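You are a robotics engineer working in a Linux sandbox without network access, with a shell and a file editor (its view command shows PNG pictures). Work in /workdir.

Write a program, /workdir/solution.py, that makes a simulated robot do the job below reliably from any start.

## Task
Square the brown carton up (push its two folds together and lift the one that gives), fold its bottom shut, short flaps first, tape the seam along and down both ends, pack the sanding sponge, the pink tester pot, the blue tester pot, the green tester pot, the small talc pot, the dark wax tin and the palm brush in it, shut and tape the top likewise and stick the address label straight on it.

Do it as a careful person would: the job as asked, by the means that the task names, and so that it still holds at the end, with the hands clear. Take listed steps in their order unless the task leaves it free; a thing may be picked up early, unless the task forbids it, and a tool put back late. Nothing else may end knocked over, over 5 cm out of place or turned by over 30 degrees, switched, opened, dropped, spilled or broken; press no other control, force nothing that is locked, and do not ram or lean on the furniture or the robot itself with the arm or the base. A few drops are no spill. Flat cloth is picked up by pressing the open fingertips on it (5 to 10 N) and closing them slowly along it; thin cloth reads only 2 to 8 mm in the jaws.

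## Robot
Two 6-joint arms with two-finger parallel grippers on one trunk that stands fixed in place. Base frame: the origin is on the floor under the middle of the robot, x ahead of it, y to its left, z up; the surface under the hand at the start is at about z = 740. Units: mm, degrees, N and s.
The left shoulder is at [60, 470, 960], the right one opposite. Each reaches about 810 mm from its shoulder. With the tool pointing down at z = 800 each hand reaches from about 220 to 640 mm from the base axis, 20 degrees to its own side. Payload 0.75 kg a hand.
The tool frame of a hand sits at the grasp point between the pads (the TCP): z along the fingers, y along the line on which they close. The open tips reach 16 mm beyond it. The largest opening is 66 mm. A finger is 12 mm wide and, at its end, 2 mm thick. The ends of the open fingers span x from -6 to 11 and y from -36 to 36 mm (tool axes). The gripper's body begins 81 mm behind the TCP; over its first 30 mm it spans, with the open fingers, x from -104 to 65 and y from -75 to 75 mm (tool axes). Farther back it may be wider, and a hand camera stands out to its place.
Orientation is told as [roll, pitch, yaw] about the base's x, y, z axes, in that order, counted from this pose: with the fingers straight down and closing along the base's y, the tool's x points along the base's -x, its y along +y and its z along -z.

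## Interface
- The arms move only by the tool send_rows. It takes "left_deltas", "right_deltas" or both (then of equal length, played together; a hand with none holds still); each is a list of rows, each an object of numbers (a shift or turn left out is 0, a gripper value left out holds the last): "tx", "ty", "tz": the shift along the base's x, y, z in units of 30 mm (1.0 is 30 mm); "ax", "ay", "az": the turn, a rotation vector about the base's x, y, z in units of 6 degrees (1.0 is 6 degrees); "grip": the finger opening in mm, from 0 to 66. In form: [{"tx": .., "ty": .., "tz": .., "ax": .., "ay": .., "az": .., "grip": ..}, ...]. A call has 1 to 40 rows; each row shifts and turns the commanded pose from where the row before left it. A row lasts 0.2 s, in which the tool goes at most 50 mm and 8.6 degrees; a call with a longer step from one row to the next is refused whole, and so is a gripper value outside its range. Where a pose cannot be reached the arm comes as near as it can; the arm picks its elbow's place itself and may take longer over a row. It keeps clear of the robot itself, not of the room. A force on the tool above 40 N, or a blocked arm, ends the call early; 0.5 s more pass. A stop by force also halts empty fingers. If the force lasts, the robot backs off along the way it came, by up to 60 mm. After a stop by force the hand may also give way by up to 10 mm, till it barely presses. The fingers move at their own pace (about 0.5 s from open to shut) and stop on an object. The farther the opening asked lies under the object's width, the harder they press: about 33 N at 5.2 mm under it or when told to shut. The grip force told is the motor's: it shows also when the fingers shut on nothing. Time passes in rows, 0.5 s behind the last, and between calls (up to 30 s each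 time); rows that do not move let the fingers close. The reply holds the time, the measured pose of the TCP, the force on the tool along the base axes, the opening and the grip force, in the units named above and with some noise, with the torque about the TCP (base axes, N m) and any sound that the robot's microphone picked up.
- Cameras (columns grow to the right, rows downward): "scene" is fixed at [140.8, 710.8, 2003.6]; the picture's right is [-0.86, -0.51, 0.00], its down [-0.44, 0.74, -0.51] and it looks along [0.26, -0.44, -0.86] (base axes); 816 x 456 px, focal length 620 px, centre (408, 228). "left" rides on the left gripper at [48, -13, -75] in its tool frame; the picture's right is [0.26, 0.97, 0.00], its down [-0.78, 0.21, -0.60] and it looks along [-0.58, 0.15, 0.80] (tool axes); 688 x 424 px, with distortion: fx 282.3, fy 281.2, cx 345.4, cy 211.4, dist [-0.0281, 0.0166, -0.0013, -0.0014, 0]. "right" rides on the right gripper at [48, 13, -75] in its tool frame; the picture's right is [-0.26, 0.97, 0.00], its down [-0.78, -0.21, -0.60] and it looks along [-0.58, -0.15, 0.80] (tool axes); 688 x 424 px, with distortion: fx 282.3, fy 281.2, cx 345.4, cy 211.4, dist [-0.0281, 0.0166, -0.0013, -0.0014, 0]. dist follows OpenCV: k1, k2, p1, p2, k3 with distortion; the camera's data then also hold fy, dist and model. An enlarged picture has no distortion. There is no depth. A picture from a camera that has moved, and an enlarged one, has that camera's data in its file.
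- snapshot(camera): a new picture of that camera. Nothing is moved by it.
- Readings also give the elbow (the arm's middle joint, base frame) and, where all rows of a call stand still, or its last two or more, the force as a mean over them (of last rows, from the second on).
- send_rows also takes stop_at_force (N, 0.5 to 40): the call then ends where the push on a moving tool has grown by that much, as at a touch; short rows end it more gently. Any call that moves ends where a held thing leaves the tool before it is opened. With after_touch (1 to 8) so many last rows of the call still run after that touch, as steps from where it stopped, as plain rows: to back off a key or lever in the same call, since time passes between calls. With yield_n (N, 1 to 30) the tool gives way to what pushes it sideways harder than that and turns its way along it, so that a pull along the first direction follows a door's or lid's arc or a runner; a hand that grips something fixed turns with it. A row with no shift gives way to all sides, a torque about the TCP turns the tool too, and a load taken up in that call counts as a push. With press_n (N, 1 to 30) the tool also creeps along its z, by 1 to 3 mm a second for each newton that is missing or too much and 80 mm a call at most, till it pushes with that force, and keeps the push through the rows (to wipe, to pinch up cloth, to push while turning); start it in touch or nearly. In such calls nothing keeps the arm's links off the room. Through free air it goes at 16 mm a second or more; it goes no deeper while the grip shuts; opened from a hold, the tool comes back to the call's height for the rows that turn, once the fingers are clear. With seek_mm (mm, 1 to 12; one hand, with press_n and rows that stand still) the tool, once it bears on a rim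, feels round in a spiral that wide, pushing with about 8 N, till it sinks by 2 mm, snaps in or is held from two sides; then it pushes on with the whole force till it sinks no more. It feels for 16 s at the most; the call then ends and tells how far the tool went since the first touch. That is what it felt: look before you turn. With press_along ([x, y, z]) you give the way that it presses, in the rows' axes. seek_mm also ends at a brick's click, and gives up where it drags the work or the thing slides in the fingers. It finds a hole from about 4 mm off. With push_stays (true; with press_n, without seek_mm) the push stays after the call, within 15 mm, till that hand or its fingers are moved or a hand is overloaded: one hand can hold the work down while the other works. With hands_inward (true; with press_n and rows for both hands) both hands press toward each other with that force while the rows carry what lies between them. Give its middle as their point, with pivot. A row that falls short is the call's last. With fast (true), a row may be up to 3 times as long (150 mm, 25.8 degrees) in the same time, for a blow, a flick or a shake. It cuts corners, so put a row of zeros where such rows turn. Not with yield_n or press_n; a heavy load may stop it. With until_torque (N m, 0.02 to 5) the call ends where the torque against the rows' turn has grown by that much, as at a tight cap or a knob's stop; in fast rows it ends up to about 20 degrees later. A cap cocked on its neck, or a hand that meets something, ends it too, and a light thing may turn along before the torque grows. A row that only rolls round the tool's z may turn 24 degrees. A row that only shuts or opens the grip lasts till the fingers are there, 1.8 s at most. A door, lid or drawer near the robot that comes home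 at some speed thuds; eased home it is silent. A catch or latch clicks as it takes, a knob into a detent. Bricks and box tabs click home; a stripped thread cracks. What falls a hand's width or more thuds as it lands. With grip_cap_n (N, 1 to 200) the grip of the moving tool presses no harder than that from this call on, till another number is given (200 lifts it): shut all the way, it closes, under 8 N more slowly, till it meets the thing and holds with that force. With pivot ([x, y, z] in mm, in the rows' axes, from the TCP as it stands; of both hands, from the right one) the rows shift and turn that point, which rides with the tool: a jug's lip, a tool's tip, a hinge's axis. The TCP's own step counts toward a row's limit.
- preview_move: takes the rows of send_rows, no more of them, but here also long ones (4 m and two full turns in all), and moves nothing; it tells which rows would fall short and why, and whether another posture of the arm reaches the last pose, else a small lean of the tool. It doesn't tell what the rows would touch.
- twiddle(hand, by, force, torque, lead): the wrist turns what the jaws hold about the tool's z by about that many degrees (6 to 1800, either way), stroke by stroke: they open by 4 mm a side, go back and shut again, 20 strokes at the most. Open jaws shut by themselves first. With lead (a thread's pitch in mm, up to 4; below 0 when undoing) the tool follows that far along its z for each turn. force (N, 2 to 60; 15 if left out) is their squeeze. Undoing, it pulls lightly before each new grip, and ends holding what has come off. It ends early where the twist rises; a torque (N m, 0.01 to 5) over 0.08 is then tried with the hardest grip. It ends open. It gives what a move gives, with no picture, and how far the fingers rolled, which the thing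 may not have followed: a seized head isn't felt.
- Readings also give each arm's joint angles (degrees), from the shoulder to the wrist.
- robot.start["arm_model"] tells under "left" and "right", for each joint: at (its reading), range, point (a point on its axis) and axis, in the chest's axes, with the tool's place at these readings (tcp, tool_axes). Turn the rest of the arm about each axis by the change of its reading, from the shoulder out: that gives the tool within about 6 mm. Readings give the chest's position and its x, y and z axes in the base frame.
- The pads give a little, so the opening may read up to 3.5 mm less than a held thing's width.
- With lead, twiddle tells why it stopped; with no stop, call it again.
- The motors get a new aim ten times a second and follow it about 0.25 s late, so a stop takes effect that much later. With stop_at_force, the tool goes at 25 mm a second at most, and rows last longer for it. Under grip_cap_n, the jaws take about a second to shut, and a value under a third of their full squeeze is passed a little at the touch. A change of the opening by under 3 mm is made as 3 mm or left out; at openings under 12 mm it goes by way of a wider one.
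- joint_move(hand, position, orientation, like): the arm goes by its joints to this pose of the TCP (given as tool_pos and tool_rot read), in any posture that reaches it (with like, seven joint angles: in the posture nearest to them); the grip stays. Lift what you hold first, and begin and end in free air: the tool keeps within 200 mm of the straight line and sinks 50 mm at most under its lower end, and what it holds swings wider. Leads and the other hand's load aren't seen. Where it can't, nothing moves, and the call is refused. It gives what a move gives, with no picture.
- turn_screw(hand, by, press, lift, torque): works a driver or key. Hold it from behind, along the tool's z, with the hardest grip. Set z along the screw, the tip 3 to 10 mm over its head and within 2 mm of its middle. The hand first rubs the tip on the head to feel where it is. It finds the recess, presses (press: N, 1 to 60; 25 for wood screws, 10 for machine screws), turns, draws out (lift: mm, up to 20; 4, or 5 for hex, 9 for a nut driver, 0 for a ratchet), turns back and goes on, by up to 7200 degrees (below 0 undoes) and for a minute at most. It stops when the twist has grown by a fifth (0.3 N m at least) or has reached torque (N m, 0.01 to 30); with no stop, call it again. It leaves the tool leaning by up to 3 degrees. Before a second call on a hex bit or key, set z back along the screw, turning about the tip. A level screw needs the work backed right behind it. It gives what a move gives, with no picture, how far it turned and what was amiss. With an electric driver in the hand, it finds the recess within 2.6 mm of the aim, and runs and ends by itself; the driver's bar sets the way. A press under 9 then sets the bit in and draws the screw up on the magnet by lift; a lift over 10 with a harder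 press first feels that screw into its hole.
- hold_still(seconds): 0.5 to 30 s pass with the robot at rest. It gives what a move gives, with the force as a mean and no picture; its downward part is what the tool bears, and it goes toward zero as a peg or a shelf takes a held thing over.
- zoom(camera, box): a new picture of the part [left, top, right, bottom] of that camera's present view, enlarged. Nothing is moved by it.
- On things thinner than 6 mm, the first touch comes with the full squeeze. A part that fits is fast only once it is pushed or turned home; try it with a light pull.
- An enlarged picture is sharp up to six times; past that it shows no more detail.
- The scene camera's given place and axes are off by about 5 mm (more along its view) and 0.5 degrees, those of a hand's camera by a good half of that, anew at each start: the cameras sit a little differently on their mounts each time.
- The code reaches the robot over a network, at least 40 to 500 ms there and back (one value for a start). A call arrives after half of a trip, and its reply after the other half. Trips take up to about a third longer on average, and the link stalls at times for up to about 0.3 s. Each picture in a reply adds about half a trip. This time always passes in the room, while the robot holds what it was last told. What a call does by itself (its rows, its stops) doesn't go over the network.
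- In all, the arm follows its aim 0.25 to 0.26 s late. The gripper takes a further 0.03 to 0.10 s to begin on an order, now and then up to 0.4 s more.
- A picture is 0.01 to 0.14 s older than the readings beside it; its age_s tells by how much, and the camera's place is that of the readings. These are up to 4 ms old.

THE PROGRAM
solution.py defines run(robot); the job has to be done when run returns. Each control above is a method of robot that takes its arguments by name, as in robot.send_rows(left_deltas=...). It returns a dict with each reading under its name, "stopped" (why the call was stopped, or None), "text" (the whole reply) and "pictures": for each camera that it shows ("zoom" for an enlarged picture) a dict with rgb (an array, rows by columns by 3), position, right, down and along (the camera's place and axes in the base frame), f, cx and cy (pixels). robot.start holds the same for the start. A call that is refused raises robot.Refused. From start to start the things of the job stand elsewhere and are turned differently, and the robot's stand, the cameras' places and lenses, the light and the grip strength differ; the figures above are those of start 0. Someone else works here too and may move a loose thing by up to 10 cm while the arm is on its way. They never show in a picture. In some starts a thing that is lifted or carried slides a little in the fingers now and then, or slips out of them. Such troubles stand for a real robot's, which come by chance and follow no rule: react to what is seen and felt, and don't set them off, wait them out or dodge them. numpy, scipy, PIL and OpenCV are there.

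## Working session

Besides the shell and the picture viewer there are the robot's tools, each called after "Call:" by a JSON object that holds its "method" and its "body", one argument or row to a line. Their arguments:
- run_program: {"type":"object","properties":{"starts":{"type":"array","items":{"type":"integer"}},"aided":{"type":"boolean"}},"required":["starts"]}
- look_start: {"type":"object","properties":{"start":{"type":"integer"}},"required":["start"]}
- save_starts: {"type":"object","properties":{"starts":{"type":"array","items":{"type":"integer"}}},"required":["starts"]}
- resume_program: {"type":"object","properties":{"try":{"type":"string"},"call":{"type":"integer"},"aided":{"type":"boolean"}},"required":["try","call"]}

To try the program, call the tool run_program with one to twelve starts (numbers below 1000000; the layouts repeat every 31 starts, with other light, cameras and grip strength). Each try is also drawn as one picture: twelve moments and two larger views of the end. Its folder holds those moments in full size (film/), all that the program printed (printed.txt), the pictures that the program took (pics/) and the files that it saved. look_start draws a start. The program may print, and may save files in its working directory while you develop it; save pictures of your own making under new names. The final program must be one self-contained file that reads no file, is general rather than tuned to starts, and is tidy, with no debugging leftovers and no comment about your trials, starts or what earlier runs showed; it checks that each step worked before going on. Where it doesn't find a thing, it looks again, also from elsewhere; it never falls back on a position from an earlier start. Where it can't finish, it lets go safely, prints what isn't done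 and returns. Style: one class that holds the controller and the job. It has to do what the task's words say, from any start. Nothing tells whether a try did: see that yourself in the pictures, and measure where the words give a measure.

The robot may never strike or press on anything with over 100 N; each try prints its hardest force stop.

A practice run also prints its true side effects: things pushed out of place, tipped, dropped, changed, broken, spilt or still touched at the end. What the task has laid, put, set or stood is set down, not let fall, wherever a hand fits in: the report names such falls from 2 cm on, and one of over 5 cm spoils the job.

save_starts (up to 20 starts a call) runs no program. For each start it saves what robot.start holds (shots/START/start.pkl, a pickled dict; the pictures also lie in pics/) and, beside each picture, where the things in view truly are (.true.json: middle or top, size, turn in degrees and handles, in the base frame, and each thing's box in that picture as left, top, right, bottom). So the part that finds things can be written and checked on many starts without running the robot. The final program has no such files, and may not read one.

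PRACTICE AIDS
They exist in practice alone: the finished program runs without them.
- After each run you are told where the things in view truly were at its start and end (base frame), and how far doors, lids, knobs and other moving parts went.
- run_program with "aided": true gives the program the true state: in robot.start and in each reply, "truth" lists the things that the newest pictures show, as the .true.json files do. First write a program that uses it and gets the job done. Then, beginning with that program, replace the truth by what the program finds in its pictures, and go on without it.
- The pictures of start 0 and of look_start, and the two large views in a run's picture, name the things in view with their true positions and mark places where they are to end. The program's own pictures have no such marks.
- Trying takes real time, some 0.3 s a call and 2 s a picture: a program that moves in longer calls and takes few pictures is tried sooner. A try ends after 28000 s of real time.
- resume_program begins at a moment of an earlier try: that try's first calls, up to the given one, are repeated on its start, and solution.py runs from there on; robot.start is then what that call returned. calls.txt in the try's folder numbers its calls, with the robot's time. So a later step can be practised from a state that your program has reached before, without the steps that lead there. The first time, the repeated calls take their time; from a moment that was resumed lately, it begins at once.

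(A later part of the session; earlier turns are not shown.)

```bash
cd /workdir && cat src/n_look.py src/o_plan.py src/u_job.py
```

```text
    # ---- Looking ----

    def shoot(self, camera, middle=None, half=330.0):
        """A picture by a hand's camera or the scene camera, the latter enlarged to the part around a middle."""
        if middle is None:
            reply = self.robot.snapshot(camera=camera)
        else:
            whole = self.overview.view
            size = np.array(whole.rgb.shape[1::-1])
            part = size * min(2 * half * whole.f / norm(middle - whole.eye) / size[1], 1)
            corner = np.clip(project(whole, middle) - part / 2, 0, size - part)
            reply = self.robot.zoom(camera=camera, box=[int(k) for k in (*corner, *(corner + part))])
        return self.shot_in(reply, camera)

    def shot_in(self, reply, camera):
        view = view_of(reply["pictures"]["zoom" if "zoom" in reply["pictures"] else camera])
        if camera == "scene":
            return Shot(camera, view, None)
        angles = self.read_angles(camera, reply)
        return Shot(camera, blot_fingers(view, *forward(camera, angles), self.gap(camera)), angles)

    def view(self, camera, *part):
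        return corrected(self.shoot(camera, *part), self.errors[camera])

    def park(self, *hands):
        self.swing({hand: (np.array([280.0, -SIDE[hand] * 620, 1090.0]), axes(leaning(EX, 15), -EX)) for hand in hands}, dict.fromkeys(hands, 66))

    def viewpoints(self, hand, target, count, near=0, far=260, border=None, sides=(135, 180, 225)):
        """Poses, on a hand's side of a border, from which its camera sees the target: one that leaves the scene camera its view, and others unlike it."""
        eyes = [np.array([x, -SIDE[hand] * y, z]) for x in (270, 340, 410) for y in range(-50, 701, 60) for z in (1030, 1120)]
        poses, angles, aside, ray = [], [], [], unit(self.overview.view.eye - target)
        for pose in (viewing(hand, eye, target, heading(side)) for eye in eyes if near <= norm((eye - target)[:2]) < far for side in sides):
            q = postures(hand, pose)[0]
            centres, radii = arm_balls(hand, q)
            apart = border is None or (SIDE[hand] * (border - centres[:, 1]) - radii).min() > 10
            if q[4] > 30 and apart and self.ease(hand, [pose], 0, ("goods",) if border is None else ("goods", "arm")) > 30:
                poses.append(pose)
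                angles.append(q)
                aside.append(np.linalg.norm(np.cross(centres - target, ray), axis=1).min())
        if not poses:
            return []
        angles = np.array(angles)
        chosen, weighted = [np.argmax(np.minimum(aside, 200) - np.abs(angles[:, 3:6:2]).sum(axis=1))], angles * [2, 2, 1, 1, 1, 0.5]
        while len(chosen) < count:
            chosen.append(np.argmax(np.linalg.norm(weighted[:, None] - weighted[chosen], axis=2).min(axis=1)))
        order = min(permutations(chosen), key=lambda order: np.abs(np.diff([self.goal[hand], *angles[list(order)]], axis=0)).max(axis=1).sum())
        return [poses[k] for k in order]

    def tour(self, **viewpoints):
        """Pictures by the hands' cameras from their viewpoints."""
        shots = []
        for k in range(max(map(len, viewpoints.values()))):
            poses = {hand: own[k] for hand, own in viewpoints.items() if k < len(own)}
            self.swing(poses, dict.fromkeys(poses, 66))
            shots += [self.shoot(hand) for hand in poses]
        return shots

    def views_of(self, shots):
        return [corrected(shot, self.errors[shot.camera]) for shot in shots]

    def expect(self, carton=None, **changes):
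        """Notes how the carton stands now."""
        self.carton = (carton or self.carton)._replace(**changes)
        self.blocks["carton"] = block_round(solids_of(self.carton), about_z(self.carton.yaw))

    def find_carton(self, *otherwise, hands=HANDS):
        """Measures the carton, which is as expected or else differs from that in one of the given ways."""
        guesses = [self.carton] + [self.carton._replace(**changes) for changes in otherwise]
        for count, radius, turns in ((1, 120, (-12, 0, 12)), (2, 240, range(-45, 46, 15)), (3, 240, range(-75, 91, 15))):
            rim = self.carton.rim
            shots = self.tour(**{hand: self.viewpoints(hand, rim, count, 220, 380, rim[1] if len(hands) > 1 else None) for hand in hands})
            views = self.views_of(shots + [self.shoot("scene", rim, radius + 170)])
            fits = [fit_carton(views, seek_carton(views, guess, radius, turns)) for guess in guesses]
            carton, share = fits[likeliest(views, [carton for carton, _ in fits])]
            self.dev_carton('find', views, guesses, carton, share)
            if share > 0.3 - 0.03 * count:
                self.expect(carton)
                return views
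        raise Mishap("the carton is not to be seen")

    def approach(self, way, opening):
        """Brings the hands to way(rim, yaw) beside the carton, and anew if that is moved meanwhile; gives its rim and yaw."""
        for _ in range(3):
            before, poses = self.carton, way(*self.carton[:2])
            self.swing(poses, dict.fromkeys(poses, opening))
            views = [self.view(hand) for hand in poses] + [self.view("scene", before.rim, 280)]
            (seen, share), (same, _) = (fit_carton(views, guess) for guess in (seek_carton(views, before, 120), before))
            self.dev_carton('approach', views, [before], seen, share)
            seen = (same, seen)[likeliest(views, [same, seen])]
            if norm(seen.rim - before.rim) < 15:
                return before[:2]
            self.expect(seen)
            self.find_carton()
            if norm(self.carton.rim - before.rim) < 8:
                poses = way(*self.carton[:2])
                self.swing(poses, dict.fromkeys(poses, opening))
                return self.carton[:2]
        raise Mishap("the carton does not stay in its place")

    def search(self, what, spot, least, hand, middle, views=()):
        """What spot(views) finds with a high enough score, looking from more and more places."""
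        found = None
        for count in (0, 3, 5) if views else (2, 3, 5):
            if count:
                views = [*views, *self.views_of(self.tour(**{hand: self.viewpoints(hand, middle, count, 0, 200 + 30 * count)})), self.view("scene", middle)]
            before, found = found, spot(views)
            self.dev_found(what, found)
            if found.score > least * (0.6 if before and norm(found.place - before.place) < 8 else 1):
                return found
        raise Mishap(f"the {what} is not to be seen")

    # ---- Finding the things ----

    def look_round(self):
        """Pictures of the flat carton by both hands, and of what lies to either side of it."""
        middle, round_about = self.carton.rim, range(0, 360, 45)
        beside, among = middle + [60, -370, 50], middle + [0, 360, 0]
        self.park("right")
        shots = self.tour(left=self.viewpoints("left", middle, 6, 0, 300, middle[1] - 140, round_about),
                          right=self.viewpoints("right", beside, 4, 0, 220, middle[1] - 140))
        self.swing({"left": self.viewpoints("left", among, 1, 0, 260, middle[1] + 200)[0]})
        shots += self.tour(left=self.viewpoints("left", among, 4, 0, 260, middle[1] + 140),
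                           right=self.viewpoints("right", middle, 6, 0, 300, middle[1] + 140, round_about))
        self.park(*HANDS)
        return shots + [self.shoot("scene", middle, 480)]

    def calibrate(self, shots):
        """Finds the errors of joints and cameras from pictures of the flat carton; tells whether they agree."""
        carton = seek_carton(self.views_of(shots), self.carton, 120, (-10, -5, 0, 5, 10))

        def errors(values):
            return dict(zip(("scene", *HANDS), np.split(values[3:], [6, 18])))

        def lying(values):
            return carton._replace(rim=at_height(values, LYING), yaw=values[2])

        def stage(values):
            solids = solids_of(lying(values))
            return [Sight(corrected(shot, errors(values)[shot.camera]), solids, brownness) for shot in shots]

        arm = [2.0] * 3 + [0.3] * 3 + [1.0, 0.6, 0.7, 3.0, 2.0, 2.0]
        values, shares = fit(stage, [*carton.rim[:2], carton.yaw] + [0] * 30, [15, 15, 3] + [5] * 3 + [0.5] * 3 + arm * 2,
                             (60, 50, 40, 30, 20, 12, 6, 3, 3))
        self.dev_calibration(shots, values, shares)
        self.expect(lying(values))
        if any(sum(share > 0.2 for shot, share in zip(shots, shares) if shot.camera == hand) < 4 for hand in HANDS):
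            return False
        for hand in HANDS:
            self.goal[hand] = self.goal[hand] + errors(values)[hand][6:] - self.errors[hand][6:]
        self.errors = errors(values)
        return True

    def find_gun(self, middle, views=()):
        self.note_gun(self.search("tape gun", lambda views: spot_gun(views, middle, 260), 0.5, "right", middle, views))

    def note_gun(self, gun):
        self.gun = gun
        self.blocks["roll"] = upright_block(gun.place + about_z(gun.yaw) @ GUN_ROLL, gun.yaw, 50, 50, 797)
        self.blocks["gun"] = upright_block(gun.place + about_z(gun.yaw) @ [-135, 15, 0], gun.yaw, 160, 28, 790)

    def find_label(self, middle, views=()):
        self.label = self.search("label", lambda views: spot_label(views, at_height(middle, LABEL_HEIGHT), 170), 0.25, "right", middle, views)
        self.blocks["feeder"] = upright_block(self.label.place + 25 * heading(self.label.yaw), self.label.yaw, 65, 60, LABEL_HEIGHT)

    def may_hold_goods(self, points):
        """Tells of points whether they lie in this job's part of the bench and beside the carton."""
        beside = block_distance(at_height((0, 0), self.blocks["carton"][0][2]) + points.reshape(-1, 3) * [1, 1, 0], self.blocks["carton"]) > 0
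        return beside.reshape(points.shape[:-1]) & np.all((points[..., :2] > self.bench[0]) & (points[..., :2] < self.bench[1]), axis=-1)

    def find_good(self, name, views=(), anywhere=False):
        """Looks for one of the goods near its last place and then all over the bench."""
        least = 0.85 if GOODS[name].hue is None else 0.5 if GOODS[name].banded else 0.4

        def spot(views):
            near = None if anywhere else spot_good(name, views, self.goods[name].place, 160, self.may_hold_goods)
            return near if near and near.score > least else spot_good(name, views, np.mean(self.bench, axis=0), 380, self.may_hold_goods)

        middle = at_height(self.bench[1] - [190, 230], TABLE) if anywhere else self.goods[name].place
        self.goods[name] = self.search(name, spot, least, "left", middle, views)

    def survey(self):
        """Finds the carton, the gun, the label, the leaflet behind them and the goods."""
        views = self.views_of([self.shot_in(self.robot.start, camera) for camera in self.errors])
        self.expect(self.carton or seek_carton(views, Carton(np.array([390.0, 0.0, LYING]), -90.0, 2.0, np.zeros(4)), 200, range(-30, 41, 10)))
        self.dev_log('rough', self.carton)
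        shots = self.look_round()
        if not self.calibrate(shots):
            raise Mishap("the flat carton is not to be seen")
        views = self.views_of(shots)
        self.find_gun(self.carton.rim + 290 * heading(self.carton.yaw), views)
        self.gun_home, roll = self.gun, self.blocks["roll"][0]
        above = [view for view in views if norm((view.eye - roll - [30, -150, 0])[:2]) < 270]
        self.find_label(roll + [30, -150, 75], above)
        among = roll + [-50, 640, 0]
        self.leaflet = self.search("leaflet", lambda views: spot_leaflet(views, roll + [140, 540, 0], 100), 0.25, "left", among, views)
        foot, slope = self.leaflet.place, about_z(self.leaflet.yaw) @ about_y(27)
        self.bench = np.array([[roll[0] - 248, roll[1] + 50], [foot[0] + 25, roll[1] + 820]])
        self.blocks["leaflet"] = (foot + slope @ [100, 290, 150], slope, np.array([100, 500, 150.0]))
        self.blocks["sill"] = upright_block(roll + 427 * EX, 0, 200, 1200, 815)
        self.blocks["back"] = upright_block(roll + 517 * EX, 0, 200, 1200, 2000)
        for name in GOODS:
            self.find_good(name, views, anywhere=True)

    # ---- Choosing places ----

    def flat_spot(self):
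        """Where the flat carton's middle is to lie for squaring up."""
        x, roll = min(np.clip(self.carton.rim[0], 400, 440), self.leaflet.place[0] - 150), self.blocks["roll"][0]
        return np.array([x, roll[1] + max(282, 248 + np.sqrt(max(76**2 - (roll[0] - x + 38) ** 2, 0))), LYING])

    def work_spot(self, height):
        """Where both hands get at the standing carton."""
        return np.array([max(370, self.bench[0, 0] + 95), max(20, self.blocks["roll"][0][1] + 205), height])

    def taping_spot(self, height):
        """The place and yaw, beside the gun, at which the arms get round both ends of the carton and can then turn it over."""
        grasp = self.on_gun(self.gun.place, about_z(self.gun.yaw))
        taking = [arm_balls("right", postures("right", pose)[0]) for pose in (grasp, shifted(grasp, 62 * EZ - 12 * EX))]
        things = [self.blocks[name] for name in ("gun", "feeder", "sill", "leaflet")]
        rounds = [(self.blocks["roll"][0], 54)] + [part for name, found in self.goods.items() for part in discs(name, found)]
        edge = np.array([(a, b, 0) for a in np.linspace(-1, 1, 7) for b in np.linspace(-1, 1, 5) if max(abs(a), abs(b)) == 1]) * [*CORNER, 0]
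        carried = [gun_balls(GUN_HOLD)]

        def worth(x, y, yaw):
            top, (u, v) = np.array([x, y, height]), level_axes(yaw)
            block, outline = upright_block(top, yaw, *CORNER, height), at_height(top, TABLE + 10) + edge @ about_z(yaw).T
            room = min(x - self.bench[0, 0] - 80, *(block_distance(outline, thing).min() for thing in things),
                       *(block_distance(at_height(middle, TABLE + 10)[None], block)[0] - radius for middle, radius in rounds))
            least = min(room - 12, *((block_distance(centres, block) - radii).min() for centres, radii in taking))
            if least < -15:
                return least - 100
            for along, up, lean in ((150, -50, 4), (120, 25, 4), (-138, -14, 60), (-136, -60, 54)):
                q = postures("right", self.on_gun(top + along * u + up * EZ, gun_axes(-u, lean)))[0]
                centres, radii = arm_balls("right", q, carried)
                clear = min((block_distance(centres, self.blocks[name]) - radii).min() for name in ("deck", "sill", "back", "feeder"))
                least = min(least, 1.5 * (q[2] - 38), margin(q), 6 * (clear - 2))
            for pose in ((top - 45 * u, tilted(-u, v, 20, 0, 1)), (top + 60 * v + 10 * u, tilted(-u, v, 20, 35, 1))):
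                least = min(least, 1.5 * (postures("left", pose)[0][2] - 38))
            if height == INVERTED:
                pinch = corner_pinch(top - 74.5 * EZ, yaw - bearing(CORNER), 0, 25)["left"]
                least = min(least, 3 * (166 - postures("left", pinch)[0][3] % 360))
            return least

        best = max(product(range(340, 561, 20), range(-180, 121, 20), range(-60, -9, 10)), key=lambda spot: worth(*spot))
        x, y, yaw = max((np.add(best, by) for by in product((-10, 0, 10), (-10, 0, 10), (-5, 0, 5))), key=lambda spot: worth(*spot))
        self.dev_log('taping spot', x, y, yaw, worth(x, y, yaw))
        return np.array([x, y, height]), float(yaw)

    def room_at(self, points, name):
        """How far points lie from the goods other than the named one."""
        others = [part for other, found in self.goods.items() if other != name for part in discs(other, found)]
        return np.min([np.full(len(points), 99.0)] + [np.linalg.norm((points - middle)[:, :2], axis=1) - radius for middle, radius in others], axis=0)

    def out_of_the_way(self, points):
        """How far points lie outside the room that the carton will take, and within the left hand's reach."""
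        points, (rim, yaw, skew, _) = points * [1, 1, 0] + TABLE * EZ, self.carton
        away = [np.linalg.norm(points - self.work_spot(TABLE), axis=1) - 165, 660 - np.linalg.norm((points - SHOULDER["left"])[:, :2], axis=1)]
        if skew < 45:
            spot = self.flat_spot()
            away += [block_distance(points, upright_block(rim + (spot - rim) * share, yaw + (-90 - yaw) * share, 205, 141, 900)) - 12 * share
                     for share in (0, 0.5, 1)]
            away.append(np.linalg.norm(points - spot - [-30, 235, 0], axis=1) - 28)
        return np.min(away, axis=0)

    # ---- The job ----

    def unburden(self):
        """Reckons with empty hands from here on."""
        self.set_down, self.gun_hold = None, GUN_HOLD
        self.lever["right"], self.load["right"] = np.zeros(3), None
        self.carried = {hand: [] for hand in HANDS}
        if self.gun:
            self.note_gun(self.gun)

    def let_go(self):
        """Sets down what the hands hold, opens them and draws them back."""
        for hand in HANDS:
            self.goal[hand], self.force[hand] = self.angles(hand), np.zeros(3)
        for ease_off in (*[lambda: self.set_down and self.set_down()] * 4, self.unburden,
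                         lambda: self.grip(**{hand: min(self.gap(hand) + 24, 66) for hand in HANDS}),
                         lambda: self.move({hand: backed(self.planned(hand), 45) for hand in HANDS}, step=10),
                         lambda: self.shift(**{hand: max(1040 - self.planned(hand)[0][2], 0) * EZ for hand in HANDS})):
            with suppress(Mishap, self.robot.Refused):
                ease_off()

    def persist(self, step):
        """Tries a step a few times; tells whether it came off."""
        self.doubts = []
        for attempt in range(5):
            try:
                if attempt and self.bench is not None:
                    self.find_carton({"folds": np.zeros(4)}, *self.doubts)
                step()
                return True
            except (Mishap, self.robot.Refused) as mishap:
                print("Trouble:", mishap)
                self.dev_see('trouble')
                self.let_go()
        return False

    def work(self):
        steps = [("find the things", self.survey), ("square the carton up", self.square_up), ("stand it bottom up", self.stand),
                 ("crease the bottom's short flaps", self.crease_short_flaps), ("shut and tape the bottom", self.seal),
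                 ("turn the carton over", self.turn_over), ("spread the top's flaps", self.spread_flaps),
                 *((f"pack the {name}", partial(self.pack, name)) for name in GOODS), ("make room for the flaps", self.gather),
                 ("shut and tape the top", self.seal), ("stick the label on", self.stick_label), ("put the gun back", self.put_gun_back)]
        for number, (_, step) in enumerate(steps):
            if self.dev_skip(number, _): continue
            if not self.persist(step):
                print("Not done:", "; ".join(what for what, _ in steps[number:]))
                break
        with suppress(Mishap, self.robot.Refused):
            self.park(*HANDS)


def run(robot):
    CartonPacker(robot).work()
```

```bash
cd /workdir && cat src/p_fold.py
```

```text
    # ---- Squaring up and standing ----

    def drag_flat(self):
        """Slides the flat carton under two fingertips to where the hands get at its folds."""
        spot = self.flat_spot()

        def fingers(rim, yaw, up=60.0, force=np.zeros(3)):
            tips = {hand: rim + SIDE[hand] * 150 * heading(yaw) + (11 + up) * EZ for hand in HANDS}
            return {hand: (tip, reaching(hand, tip, 14), force) for hand, tip in tips.items()}

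        for _ in range(3):
            if norm(self.carton.rim - spot) < 16 and abs(self.carton.yaw + 90) < 5:
                return
            rim, yaw = self.approach(fingers, 0)
            pull = 2 * unit(spot - rim)
            self.move(fingers(rim, yaw, 8), step=15)
            self.settle(*HANDS, tries=1)
            self.move(*[fingers(rim, yaw, 8)] * 5, fingers(rim, yaw, 8, pull), fingers(spot, -90, 8, pull), step=6, rest=2, press_n=4, press_along=[0, 0, -1])
            self.dev_rep('dragged')
            self.move(fingers(spot, -90, 80), step=15)
            self.settle(*HANDS)
            self.expect(rim=spot, yaw=-90.0)
            self.find_carton()

    def push_folds(self):
        """Pushes the two folds together, lifts the one that gives and bends the walls past square."""
        start = self.carton.skew if self.carton.skew > 6 else 2.0

        def folds(rim, yaw, angle, slide=0.0):
            u, v = level_axes(yaw)
            front = rim - 30 * v + (slide - HALF_WIDTH * cos_sin(start)[0]) * u
            return front - 124 * u, front + 122 * u + 170 * (cos_sin(angle)[0] * u + cos_sin(angle)[1] * EZ * (angle > 3))

        def beside(rim, yaw, up=70.0):
            (u, v), (left, right) = level_axes(yaw), folds(rim, yaw, start)
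            return {"left": (left - 15 * u + up * EZ, axes(leaning(u, 14), u)), "right": (right + 16 * u + up * EZ, tilted(-v, u, 8, 10, 1))}

        rim, yaw = self.approach(beside, 0)
        u, v = level_axes(yaw)
        self.move(beside(rim, yaw, 14), step=15)
        self.settle(*HANDS)
        self.touch_down(beside(rim, yaw, 0))

        def push(force, angle, slide=0.0, lean=14.0, roll=0.0, lift=0.0):
            left, right = folds(rim, yaw, angle, slide)
            squeeze = unit(right - left) * force
            return {"left": (left, axes(leaning(u, lean), u) @ about_z(roll), squeeze - 4 * EZ),
                    "right": (right, tilted(-v, u, 8, 10, 1), EZ * lift - squeeze)}

        self.dev_rep('down')
        self.move(push(0, start, lift=-3), push(6, start, lift=-2), step=3, rest=2)
        self.dev_rep('touch')
        if start < 10:
            span = norm(self.pose("left")[0] - self.pose("right")[0])
            self.move(push(16, start), push(20, 5, lift=4), push(22, 10, lift=4), step=5, rest=4, patience=0)
            self.dev_rep(22)
            self.dev_see('10')
            for force in (20, 23, 24):
                self.move(push(force, 20, lift=2), step=5, rest=3, patience=0)
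                self.dev_rep(force)
                if norm(self.pose("left")[0] - self.pose("right")[0]) < span - 4:
                    break
            else:
                self.move(push(10, 5), step=8)
                raise Mishap("neither fold gives")
        self.move(*(push(*args) for args in ((12, 24, 5), (8, 35, 20, 22), (5, 50, 45, 32, 90)) if args[1] > min(start, 49)), step=8)
        self.dev_see('50')
        middle = rim + (110 - HALF_WIDTH * cos_sin(start)[0]) * u

        def bend(angle, levelled, lean):
            c, s = cos_sin(angle)
            tip = turn(v * np.degrees(np.arctan2(170 * s, 240 + 170 * c)) * levelled)
            left, right = tip @ (-240 * u), tip @ (170 * (c * u + s * EZ))
            hinge = middle - 30 * v - u * ((left + right) @ u) / 2
            return {"left": (hinge + left - 2 * u + 2 * EZ, axes(leaning(u, lean), -v), 2 * u),
                    "right": (hinge + right - 4 * EZ, tilted(-v, u, 0, 10, 1), -2 * u)}

        self.move(*(bend(*args) for args in ((60, .5, 35), (75, .8, 38), (90, 1, 40), (105, 1, 45), (120, 1, 50), (135, 1, 55))), step=8, rest=20)
        self.dev_see('over')
        self.move(*(bend(*args) for args in ((120, .9, 55), (105, .6, 55), (95, .3, 55), (85, .1, 50), (75, 0, 50), (60, 0, 50))), step=10)
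        self.shift(left=-20 * u + 25 * EZ, right=40 * u + 50 * EZ)
        self.shift(left=-20 * u + 130 * EZ, right=20 * u + 30 * EZ)
        self.expect(rim=middle, skew=85.0)

    def square_up(self):
        if self.carton.skew < 6:
            for name in GOODS:
                if min(self.out_of_the_way(middle[None])[0] - radius for middle, radius in discs(name, self.goods[name])) < 0:
                    self.relocate(name)
            self.drag_flat()
        if self.carton.skew < 65:
            self.push_folds()
        self.find_carton({"skew": 55.0}, {"skew": 25.0}, {"skew": 2.0})
        if self.carton.skew < 65:
            raise Mishap("the carton has not stayed square")

    def stand(self):
        """Takes the lying carton by the short flaps that face the robot and stands it on its other end."""
        if self.carton.rim[2] == INVERTED:
            return
        spot, up = self.work_spot(INVERTED), (HALF_WIDTH + 4.5) * EZ

        def tipping(rim, yaw, tilt):
            for tipped in range(0, 91, 15):
                share, (c, s) = tipped / 90, cos_sin(tipped)
                middle = at_height(rim + (spot - rim) * share, TABLE + 140 * s + 88 * c + 25)
                yield stand_grip(middle, yaw + (-90 - yaw) * share, tipped, tilt, 20 * share)

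        def worth(tilt):
            ways = [stand_grip(self.carton.rim + up, self.carton.yaw, 0, tilt), *tipping(*self.carton[:2], tilt)]
            return min(20, *(self.ease(hand, [way[hand] for way in ways], 0, ("goods", "carton", "arm")) for hand in HANDS))

        tilt = max((32, 36, 40, 44, 48, 52), key=worth)
        self.dev_log('tilt', tilt, worth(tilt))
        rim, yaw = self.approach(lambda rim, yaw: shifted_way(stand_grip(rim + up, yaw, 0, 55, back=90), 50 * EZ), 56)
        self.move(stand_grip(rim + up, yaw, 0, tilt, back=65))
        self.settle(*HANDS)
        self.move(stand_grip(rim + up, yaw, 0, tilt), step=12)
        self.settle(*HANDS, tries=1)
        self.pinch_flaps(*HANDS)
        self.set_down, self.doubts = self.lower_carton, [{"rim": at_height(spot, height), "yaw": -90.0} for height in (LYING, INVERTED)]
        self.move(*tipping(rim, yaw, tilt), step=15)
        self.settle(*HANDS, tries=1, within=4)
        middle = spot - (HALF_HEIGHT - 10) * EZ
        self.move(stand_grip(middle, -90, 90, tilt, 20), step=4, rest=1)
        self.set_down = None
        self.grip(left=20, right=20)
        self.move(stand_grip(middle, -90, 90, 20, 15), step=15)
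        self.grip(left=40, right=40)
        self.move(stand_grip(middle, -90, 90, 7, 8, depth=-15), step=15)
        self.expect(Carton(spot, -90.0, 90.0, np.array([-8.0, -8.0, 0, 0])))
        self.find_carton({"rim": at_height(spot, LYING)})
        if self.carton.rim[2] != INVERTED:
            raise Mishap("the carton has not stayed on its end")

    def pinch_flaps(self, *hands):
        self.grip(**dict.fromkeys(hands, 0))
        self.dev_rep('pinched')
        if not all(1.2 < self.gap(hand) < 9 for hand in hands):
            raise Mishap("a hand has missed its flap")

    def lower_carton(self):
        self.set_down = None
        depth = min(self.pose(hand)[0][2] for hand in HANDS) - TABLE - 60
        self.move({hand: shifted(self.planned(hand), -min(depth, 60) * EZ) for hand in HANDS}, step=4, stop_at_force=8)

    # ---- Folding ----

    def carry_by_short_flaps(self):
        """Takes the standing carton by its short flaps to the work spot and keeps hold of them; gives that spot."""
        spot = self.work_spot(self.carton.rim[2])

        def both(rim, yaw, fold=-10.0, radius=115.0):
            return {hand: short_flap_grip(rim, yaw, hand, fold, -20, radius) for hand in HANDS}

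        rim, yaw = self.approach(both, 56)
        self.move(both(rim, yaw, -3, 50), step=12)
        self.settle(*HANDS)
        self.pinch_flaps(*HANDS)
        carrying = [both(rim + (spot - rim) * share + 5 * EZ, yaw + (-90 - yaw) * share, -3, 50) for share in (0, 0.5, 1)]
        self.move(*carrying, both(spot, -90, -3, 50), step=15)
        self.expect(rim=spot, yaw=-90.0)
        return spot

    def bend_long_flaps_out(self, angle):
        """Pushes both long flaps outward from inside, by so many degrees."""
        (rim, yaw, _, folds), (u, v) = self.carton, level_axes(self.carton.yaw)
        first = -max(*folds[2:], 0)

        def push(fold, off=4.0, lift=0.0):
            return {hand: (on_flap(rim - SIDE[hand] * HALF_WIDTH * v + lift * EZ, -SIDE[hand] * v, fold, 62, off),
                           tilted(SIDE[hand] * u, v, 35, 0, -1)) for hand in HANDS}

        self.swing(push(first, 12, 70), dict.fromkeys(HANDS, 0))
        self.move(push(first, 12), step=15)
        self.settle(*HANDS)
        self.move(push(15), push(35), push(angle), step=8, rest=15)
        self.move(push(35), push(15), push(10, 4, 90), step=15)
        self.expect(folds=np.array([*folds[:2], 36 - angle, 36 - angle]))
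        self.find_carton()

    def free_short_flaps(self):
        """Bends long flaps back that lean into the short flaps' way."""
        if max(self.carton.folds[2:]) > 10:
            self.bend_long_flaps_out(40)

    def crease_short_flaps(self):
        """Starts the crease of each short flap while the other hand steadies the carton."""
        self.free_short_flaps()
        spot = self.carry_by_short_flaps()

        def hold(hand, fold, radius=50.0):
            return {hand: short_flap_grip(spot, -90, hand, fold, -20 - 0.4 * max(fold - 10, 0) * (hand == "right"), radius)}

        self.move({**hold("left", 15), **hold("right", -14)})
        for hand in HANDS:
            self.move(*(hold(hand, fold) for fold in (15, 30, 42, 18)), step=10)
            self.grip(**{hand: 30})
            self.move(hold(hand, 18, 110), shifted_way(hold(hand, -20, 110), 30 * EZ - 40 * SIDE[hand] * EY), step=20)
        self.expect(folds=np.array([10.0, 10.0, 0, 0]))
        self.find_carton()

    def tuck_short_flaps(self):
        """Bends both short flaps so far in that they spring back no higher than level."""
        self.free_short_flaps()
        splay = np.clip(-min(self.carton.folds[:2]), 0, 30)

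        def push(rim, yaw, fold=-splay, lean=35.0, off=50.0, lift=75.0):
            inward = {hand: -SIDE[hand] * heading(yaw) for hand in HANDS}
            return {hand: (on_flap(rim - HALF_LENGTH * way + (lift - 3.5) * EZ, way, fold, 62, off), axes(leaning(way, lean), way))
                    for hand, way in inward.items()}

        rim, yaw = self.approach(push, 40)
        bends = [push(rim, yaw, fold, lean, 6, 0)
                 for fold, lean in ((15, 35), (30, 33), (50, 30), (70, 30), (90, 30), (110, 25), (125, 18), (140, 10), (150, 5), (158, 0))]
        self.move(push(rim, yaw, lift=20), push(rim, yaw, off=24, lift=0), step=15)
        self.settle(*HANDS)
        self.move(*bends, step=8)
        self.reading = self.robot.hold_still(seconds=25)
        self.dev_rep('tucked')
        self.dev_see('in')
        self.move(*bends[-2:3:-1], push(rim, yaw, 70, 30, 25, 0), push(rim, yaw, 50, 30, 25, 60), step=15)
        longs = self.carton.folds[2:]
        self.expect(folds=np.array([90, 90, *longs]))
        self.find_carton({"folds": np.array([30, 90, *longs])}, {"folds": np.array([90, 30, *longs])})
        if min(self.carton.folds[:2]) < 55:
            raise Mishap("a short flap has sprung up again")

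    def take_long_flaps(self, hands):
        """Takes hold of upright long flaps, the far one with the left hand; with both hands, carries the carton to the gun."""
        splays = np.clip(-self.carton.folds[2:], -30, 30)

        def hold(rim, yaw, radius=110.0, out=1.4):
            (u, v), lean = level_axes(yaw), 20 + 0.2 * (radius - 32)
            poses = {"left": (rim + (HALF_WIDTH + out * splays[1]) * v - 45 * u + radius * EZ, tilted(-u, v, lean, 0, 1)),
                     "right": (rim - (HALF_WIDTH + out * splays[0]) * v + 58 * u + (radius + 15) * EZ, tilted(u, v, 20, 0, -1))}
            return {hand: poses[hand] for hand in hands}

        rim, yaw = self.approach(hold, 56)
        self.move(hold(rim, yaw, 60, 1.2), hold(rim, yaw, 32, 0.6), step=12)
        self.settle(*hands)
        self.pinch_flaps(*hands)
        if hands == HANDS:
            spot, new_yaw = self.taping_spot(rim[2])
            carrying = [hold(rim + (spot - rim) * share + 2 * EZ, yaw + (new_yaw - yaw) * share**0.6, 32, 0) for share in np.linspace(0, 1, 9)]
            self.move(hold(rim, yaw, 32, 0), *carrying, hold(spot, new_yaw, 32, 0), step=15)
            self.settle(*HANDS, tries=1)
            self.expect(rim=spot, yaw=new_yaw)
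            self.dev_see('carried')
            self.grip(right=30)
            self.move({"right": hold(spot - 40 * heading(new_yaw), new_yaw, 90, 0)["right"]}, step=15)

    def fold_long_flaps(self):
        """The right hand folds the near flap; the left, which holds the far one, folds that and takes over both."""
        (rim, yaw, _, folds), holding = self.carton, self.planned("left")
        (u, v), first = level_axes(yaw), folds[2] if folds[2] > 30 else 0.0

        def near(fold, radius=70.0, off=3.0, effort=1.0):
            push = flap_force(v, fold, radius) * effort
            return {"right": (on_flap(rim - HALF_WIDTH * v + 20 * u, v, fold, radius, off), tilted(u, v, 25, -17, -1), push),
                    "left": (*holding, -v * (push @ v))}

        def far(fold, lean, radius, opening, effort=1.0):
            point = on_flap(rim + HALF_WIDTH * v - 45 * u, -v, fold, radius, 3)
            return {"left": (*by_finger(point, tilted(-u, v, 20, -lean, 1), v, opening), flap_force(-v, fold, radius) * effort)}

        clear = 20 + max(-folds[2], 0)
        self.swing({"right": near(0, 115, clear + 5)["right"][:2]}, {"right": 0})
        self.move(near(first, 70, clear, 0), step=15)
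        self.settle("right")
        self.move(*(near(fold) for fold in np.linspace(first, 90, 7)), step=7)
        self.move({"right": (*self.planned("right"), -18 * EZ)}, step=6, rest=2)
        self.dev_see('pressed')
        self.move(far(20, 20, 32, 6, 0), far(35, 35, 32, 6, 0), step=8)
        self.grip(left=28)
        self.move(far(25, 20, 70, 28, 0), step=12)
        self.move(*(far(fold, lean, 71, 28) for fold, lean in ((40, 15), (55, 10), (72, 5), (90, 0))), step=7)
        self.move({"left": (*self.planned("left"), -24 * EZ), "right": self.planned("right")}, step=6, rest=2)
        self.shift(right=80 * EZ + 30 * u - 40 * v)

    def press_long_flaps(self):
        """Presses both long flaps, which lean inward, down with the left hand's open fingers."""
        def above(rim, yaw, up=100.0, force=0.0):
            u, v = level_axes(yaw)
            return {"left": (rim - 45 * u + up * EZ, tilted(-u, v, 20, 0, 1), -force * EZ)}

        rim, yaw = self.approach(lambda rim, yaw: {"left": above(rim, yaw)["left"][:2]}, 66)
        self.settle("left")
        self.move(above(rim, yaw, 50), above(rim, yaw, 20, 12), step=6)
        self.move(above(rim, yaw, 3, 20), step=4, rest=2, grips={"left": 28})

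    def shut_long_flaps(self):
        """Folds the long flaps and leaves the left hand on both, across the seam."""
        near, far = self.carton.folds[2:]
        if far > 30:
            self.press_long_flaps()
        else:
            self.take_long_flaps(HANDS if near < 30 else ("left",))
            self.fold_long_flaps()
        self.dev_see('shut')
        self.dev_rep('shut')
        self.expect(folds=np.full(4, 90.0))
        self.find_carton({"folds": np.array([90, 90, 45.0, 90])}, {"folds": np.array([90, 90, 90, 45.0])}, hands=("right",))
        if min(self.carton.folds[2:]) < 68 or abs(self.pose("left")[0][2] - self.carton.rim[2] - 3) > 14:
            raise Mishap("the long flaps are not down")
```

```bash
cd /workdir && cat src/r_turn.py src/s_pack.py src/t_label.py
```

```text
    # ---- Turning over ----

    def turn_over(self):
        """Takes two opposite corners between the open fingers, rolls the carton over and sets it on its bottom."""
        if self.carton.rim[2] == UPRIGHT:
            return
        spot, last = self.work_spot(UPRIGHT), -80.0
        high, down = at_height(spot, 950), at_height(spot, TABLE + 78)
        rim, yaw = self.approach(lambda rim, yaw: shifted_way(corner_pinch(rim - 74.5 * EZ, yaw - bearing(CORNER), 0, 35, off=65), 30 * EZ), 50)
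        low, first = rim - 74.5 * EZ, yaw - bearing(CORNER)
        self.move(corner_pinch(low, first, 0, 25, off=45))
        self.settle(*HANDS)
        self.move(corner_pinch(low, first, 0, 25), corner_pinch(low, first, 0, 25, 14), step=6, rest=2)
        self.grip(12, left=40, right=40)
        self.dev_rep('pinched')
        self.set_down = self.lower_carton
        self.doubts = [{"rim": at_height(spot, INVERTED), "yaw": last + bearing(CORNER), "folds": np.full(4, 90.0)},
                       {"rim": spot, "yaw": last - bearing(CORNER), "folds": np.zeros(4)}]
        self.move(corner_pinch(low + 25 * EZ, first, 0, 25, 14), step=10)
        self.move(corner_pinch(high, last, 0, 0, 14), step=10)
        self.dev_see('up')
        for roll in (60, 120, 180):
            self.move(corner_pinch(high, last, roll, 0, 14), step=15)
        self.dev_see('180')
        self.move(corner_pinch(high - 60 * EZ, last, 180, 25, 14), corner_pinch(down + 15 * EZ, last, 180, 32, 14), step=10)
        self.move(corner_pinch(down - 10 * EZ, last, 180, 32, 12), step=4)
        self.set_down = None
        self.dev_see('down')
        self.move(corner_pinch(down - 10 * EZ, last, 180, 32), grips=dict.fromkeys(HANDS, 54), grip_cap_n=200)
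        self.move(corner_pinch(down, last, 180, 32, off=40), shifted_way(corner_pinch(down, last, 180, 45, off=75), 120 * EZ), step=15)
        self.expect(skew=90.0, **self.doubts[1])
        self.find_carton(self.doubts[0])
        if self.carton.rim[2] != UPRIGHT:
            raise Mishap("the carton is not on its bottom")

    # ---- Packing ----

    def spread_flaps(self):
        """Bends all four flaps of the upright carton outward to a funnel."""
        spot = self.carry_by_short_flaps()

        def both(fold, radius=50.0):
            return {hand: short_flap_grip(spot, -90, hand, fold, -20, radius) for hand in HANDS}

        self.move(both(-25), both(-50), step=10, rest=15)
        self.move(both(-24), step=10)
        self.grip(left=30, right=30)
        self.move(both(-24, 120), step=20)
        self.expect(folds=np.array([-24.0, -24.0, *self.carton.folds[2:]]))
        self.bend_long_flaps_out(55)

    def grasp_for(self, name, leans):
        """The left hand's best pose on one of the goods, with a lean among the given ones, and how easy it is."""
        good, found = GOODS[name], self.goods[name]

        def rated(turned, lean):
            tip = found.place - BITE * EZ + heading(turned) * (SPONGE_OFFSET if good.hue is None else 0)
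            frame = tilted(heading(turned), heading(turned + 90), lean, 0, 1)
            fingers = tip + np.outer([-38, 38], frame[:, 1])
            room = min(self.room_at(fingers, name).min(), block_distance(fingers, self.blocks["carton"]).min() + 4)
            ease = self.ease("left", [backed((tip + 40 * EZ, frame), 60), (tip, frame)], 0, ("goods", "carton", "arm"))
            body = self.clearance({"left": postures("left", (tip, frame))[0]}, "goods", "arm")
            return 0.5 * min(ease, 50) + 2 * min(room, 20) - 0.5 * abs(lean - leans[0]) + 3 * min(ease - 20, body, 0), ease, (tip, frame)

        turns = (found.yaw, found.yaw + 180) if good.hue is None else range(0, 360, 15)
        return max((rated(turned, lean) for turned in turns for lean in leans), key=lambda rating: rating[0])[1:]

    def pick(self, name, leans):
        """Lifts one of the goods with the left hand; gives its foot as seen from the fingertips."""
        good = GOODS[name]
        for _ in range(3):
            _, grasp = self.grasp_for(name, leans)
            if margin(postures("left", grasp)[0]) < 0:
                raise Mishap(f"the {name} is out of reach")
            self.swing({"left": backed(shifted(grasp, 40 * EZ), 40)}, {"left": 66})
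            self.move({"left": shifted(grasp, 42 * EZ)})
            seen = spot_good(name, [self.view("left")], self.goods[name].place, 60, self.may_hold_goods)
            self.dev_found(name, seen)
            if norm(seen.place - self.goods[name].place) < 22 and seen.score > 0.2:
                break
            self.shift(left=50 * EZ)
            self.find_good(name)
        else:
            raise Mishap(f"the {name} is not where it seems to be")
        across, off = grasp[1][:, 1], seen.place - self.goods[name].place
        off = off if grasp[1][2, 2] < -0.85 else across * (off @ across)
        grasp, self.goods[name] = shifted(grasp, off), self.goods[name]._replace(place=self.goods[name].place + off)
        self.move({"left": shifted(grasp, 27 * EZ)})
        self.settle("left")
        self.move({"left": grasp}, step=10)
        self.settle("left", tries=1)
        self.grip(18, left=0)
        tip, tool = self.pose("left")
        hold = tool.T @ (at_height(self.goods[name].place, TABLE) - tip) * [1, 0, 1]
        self.carried["left"] = [np.array([[*(hold + tool.T @ EZ * good.height / 2), 54.0 if good.hue is None else 36.0]])]
        self.set_down = lambda: self.put_down(name, grasp)
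        self.shift(left=110 * EZ)
        self.dev_rep(name, 'left')
        self.check_held(name)
        return hold

    def check_held(self, name):
        if self.gap("left") < 0.55 * GOODS[name].width:
            self.unburden()
            self.find_good(name)
            raise Mishap(f"the {name} is not in the hand")

    def put_down(self, name, grasp):
        """Stands what the left hand holds on the bench, with the hand at this pose."""
        self.swing({"left": shifted(grasp, 90 * EZ)})
        self.move({"left": shifted(grasp, 14 * EZ)}, step=15)
        self.settle("left")
        self.move({"left": shifted(grasp, -2 * EZ)}, step=4, rest=1)
        self.grip(left=GOODS[name].width + 10)
        self.unburden()
        self.move({"left": shifted(grasp, 35 * EZ)}, {"left": backed(shifted(grasp, 60 * EZ), 40)}, step=12)

    def draw_nearer(self, name):
        """Slides one of the goods toward the left shoulder under the fingertips."""
        top = self.goods[name].place
        pull = unit(at_height(SHOULDER["left"] - top, 0))
        self.hover_to_dab(top)
        self.move(dab(top + 10 * EZ), step=15)
        self.settle("left", tries=1)
        self.move(dab(top - 2 * EZ, 5), dab(top - 2 * EZ + 70 * pull, 5), dab(top + 70 * pull + 90 * EZ), step=8)
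        self.find_good(name)

    def relocate(self, name):
        """Moves one of the goods to a free place that the left hand reaches well."""
        leans = (10, -10, 25, -25, 38, -38, 50, -50)
        if GOODS[name].hue is None and self.grasp_for(name, leans)[0] < -8:
            self.draw_nearer(name)
        self.pick(name, leans)
        found, (tip, frame) = self.goods[name], shifted(self.planned("left"), -110 * EZ)
        places = np.array([(x, y, found.place[2]) for x in np.arange(max(self.bench[0, 0] + 45, 235), self.bench[1, 0] - 75, 12)
                           for y in np.arange(self.bench[1, 1] - 500, self.bench[1, 1] - 25, 12)])
        options = []
        for spin in range(0, 360, 30):
            parts = discs(name, Found(places, found.yaw + spin, 0))
            room = np.min([np.minimum(self.room_at(middles, name), 3 * (self.out_of_the_way(middles) - radius) + 20 + radius) - radius
                           for middles, radius in parts], axis=0)
            worth = np.minimum(room, 34) - 0.05 * np.abs(np.linalg.norm((places - SHOULDER["left"])[:, :2], axis=1) - 340)
            for k in np.argsort(-worth)[:40:5]:
                pose = (places[k] + about_z(spin) @ (tip - found.place), about_z(spin) @ frame)
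                fingers = pose[0] + np.outer([-1, 1], pose[1][:, 1]) * (GOODS[name].width / 2 + 10)
                ease = self.ease("left", [shifted(pose, 90 * EZ), pose], 0, ("goods", "arm"))
                options.append((worth[k] + 0.1 * min(ease, 50) + 3 * min(ease - 20, 0) + 2 * min(self.room_at(fingers, name).min() - 15, 0),
                                Found(places[k], found.yaw + spin, found.score), pose))
        _, self.goods[name], pose = max(options, key=lambda option: option[0])
        self.dev_log('relocate', name, found.place, self.goods[name].place, _)
        self.put_down(name, pose)

    def pack(self, name):
        good = GOODS[name]
        leans = good.lean + np.array([0, -10, 10])
        if self.grasp_for(name, leans)[0] < 14:
            self.relocate(name)
        hold = self.pick(name, leans)
        self.find_carton(hands=("right",))
        rim, yaw = self.carton[:2]
        u, v = level_axes(yaw)
        camera, across = level_axes(yaw + good.camera)
        inward = across * (-1 if (good.place[0] * u + good.place[1] * v) @ across > 0 else 1)
        frame = tilted(camera, inward, good.lean, good.tilt, 1)

        def at(place, height):
            foot = at_height(rim + place[0] * u + place[1] * v, FLOOR + good.width / 2 * cos_sin(good.tilt)[1] + height)
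            return {"left": (foot - frame @ hold, frame)}

        homeward = unit(at_height(SHOULDER["left"] - rim, 0))
        above = {"left": (at_height(at(good.entry, 110)["left"][0], 1000), turn(np.cross(EZ, homeward) * 15) @ frame)}
        self.swing(above)
        self.check_held(name)
        self.move(at(good.entry, 110), at(good.entry, 60), step=18)
        self.settle("left", tries=1)
        self.move(at(good.entry, 7), step=10)
        self.move(at(good.place, 6), at(good.place, 1), step=6)
        self.dev_rep('placed', 'left')
        self.grip(left=good.width + 8)
        self.unburden()
        del self.goods[name]
        self.move({"left": backed(at(good.place, 4)["left"], 30)}, step=8)
        self.move(at(good.entry, 110), above, step=18)
        self.dev_contents()

    def gather(self):
        """Pushes the tall goods together in the carton's middle with the open fingers."""
        self.find_carton(hands=("right",))
        u, v = level_axes(self.carton.yaw)

        def at(along, z, lean):
            return {"left": (at_height(self.carton.rim + along * u, z), tilted(u, v, lean, 0, -1))}

        self.swing(at(-10, 990, -15), {"left": 58})
        self.move(at(-30, 890, 0), at(-80, 825, 24), step=18)
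        self.settle("left", tries=1)
        self.move(at(-84, 768, 26), at(-46, 768, 8), at(-56, 775, 12), step=7)
        self.move(at(-45, 830, 5), at(-30, 890, 0), at(-10, 990, -15), step=18)
        self.dev_contents()
        self.find_carton()

    # ---- Labelling ----

    def label_plan(self):
        """The pitch and slant at which to nip the label, and the yaw along the seam at which to lay it."""
        def worth(pitch, slant, yaw):
            ahead, along = heading(self.label.yaw), heading(yaw)
            peeling = [label_grip(self.label.place - back * ahead + up * EZ, self.label.yaw, pitch, slant) for back, up in ((66, 0), (120, 70), (120, 120))]
            laying = [label_grip(self.carton.rim - back * along + up * EZ, yaw, 24, slant) for back, up in ((60, 18), (45, 80), (110, 40))]
            return min(25, self.ease("right", peeling, 1, ("goods", "feeder", "arm")) + 10,
                       self.ease("right", laying, 1, ("goods", "carton", "arm"))) - abs(slant) / 8 - pitch / 3

        plan = max(product((25, 32, 39, 46), range(-45, 46, 5), (self.carton.yaw, self.carton.yaw + 180)), key=lambda plan: worth(*plan))
        self.dev_log('label plan', plan, worth(*plan))
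        return plan

    def peel_label(self, pitch, slant):
        """Takes the label by the end that overhangs its feeder and draws it off."""
        middle, yaw, _ = self.label

        def nip(back, up=0.0):
            return {"right": label_grip(middle - (LABEL_HALF - 11 + back) * heading(yaw) + up * EZ, yaw, pitch, slant)}

        self.swing(nip(45, 60), {"right": 30}, posture=1)
        self.move(nip(28), step=15)
        self.settle("right")
        self.dev_see('before', middle, 120)
        self.move(nip(0), step=6)
        self.settle("right", tries=1)
        self.grip(right=0)
        self.dev_see('held', middle, 120)
        self.move(nip(35, 18), nip(75, 70), step=5)
        self.move(nip(75, 120), step=12)
        self.dev_see('peeled', middle + [-100, 0, 80], 170)

    def lay_label(self):
        """Lays the label, free end first, along the seam, presses that end on and lets go."""
        self.find_label(self.label.place)
        pitch, slant, yaw = self.label_plan()
        self.peel_label(pitch, slant)
        ahead = heading(yaw)
        top = self.carton.rim + 3.5 * EZ - 0.5 * abs(slant) * ahead

        def nip(along, up):
            return {"right": label_grip(top + along * ahead + up * EZ, yaw, 24, slant)}

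        self.swing(nip(-30, 130), posture=1)
        self.move(nip(-30, 75), step=15)
        self.settle("right")
        self.move(nip(-32, 50), nip(-38, 30), nip(-43, 14), step=6)
        self.dev_see('laid', top, 170)
        end = top + 35 * ahead
        self.hover_to_dab(end)
        self.move(dab(end), dab(end, 10), step=6, rest=2)
        self.dev_see('pressed', top, 170)
        self.grip(right=12)
        self.move(nip(-75, 12), step=4)
        self.move(nip(-110, 80))
        self.park("right")
        self.move(dab(end), dab(end + 20 * EZ), step=8)
        for along in (5, -22, -48):
            self.dab_at(top + along * ahead)
        self.shift(left=100 * EZ)

    def dab_at(self, point):
        self.move(dab(point + 20 * EZ), dab(point), dab(point, 8), dab(point), dab(point + 20 * EZ), step=8)

    def label_on_carton(self):
        """The label, if it lies on the carton's top."""
        views = self.find_carton()
        top, frame = self.carton.rim + 3.5 * EZ, about_z(self.carton.yaw)
        found = spot_label(views, top, 150, self.carton.yaw)
        self.dev_label(views, found)
        return found if found.score > 0.25 and np.all(np.abs((found.place - top) @ frame)[:2] < CORNER - [45, 30]) else None

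    def stick_label(self):
        """Lays the label on the carton and dabs it down all round."""
        found = self.label_on_carton()
        if found is None:
            self.lay_label()
            found = self.label_on_carton()
        if found is None:
            raise Mishap("the label is not on the carton")
        points = [found.place + about_z(found.yaw) @ [along, aside, 0]
                  for along, aside in ((-46, 0), (-46, 27), (0, 27), (46, 27), (46, 0), (46, -27), (0, -27), (-46, -27))]
        self.hover_to_dab(points[0])
        for point in points:
            self.dab_at(point)
        self.shift(left=100 * EZ)
        self.dev_see('done', found.place, 170)
        if abs(found.yaw - self.carton.yaw) > 10:
            raise Mishap("the label is crooked")
```

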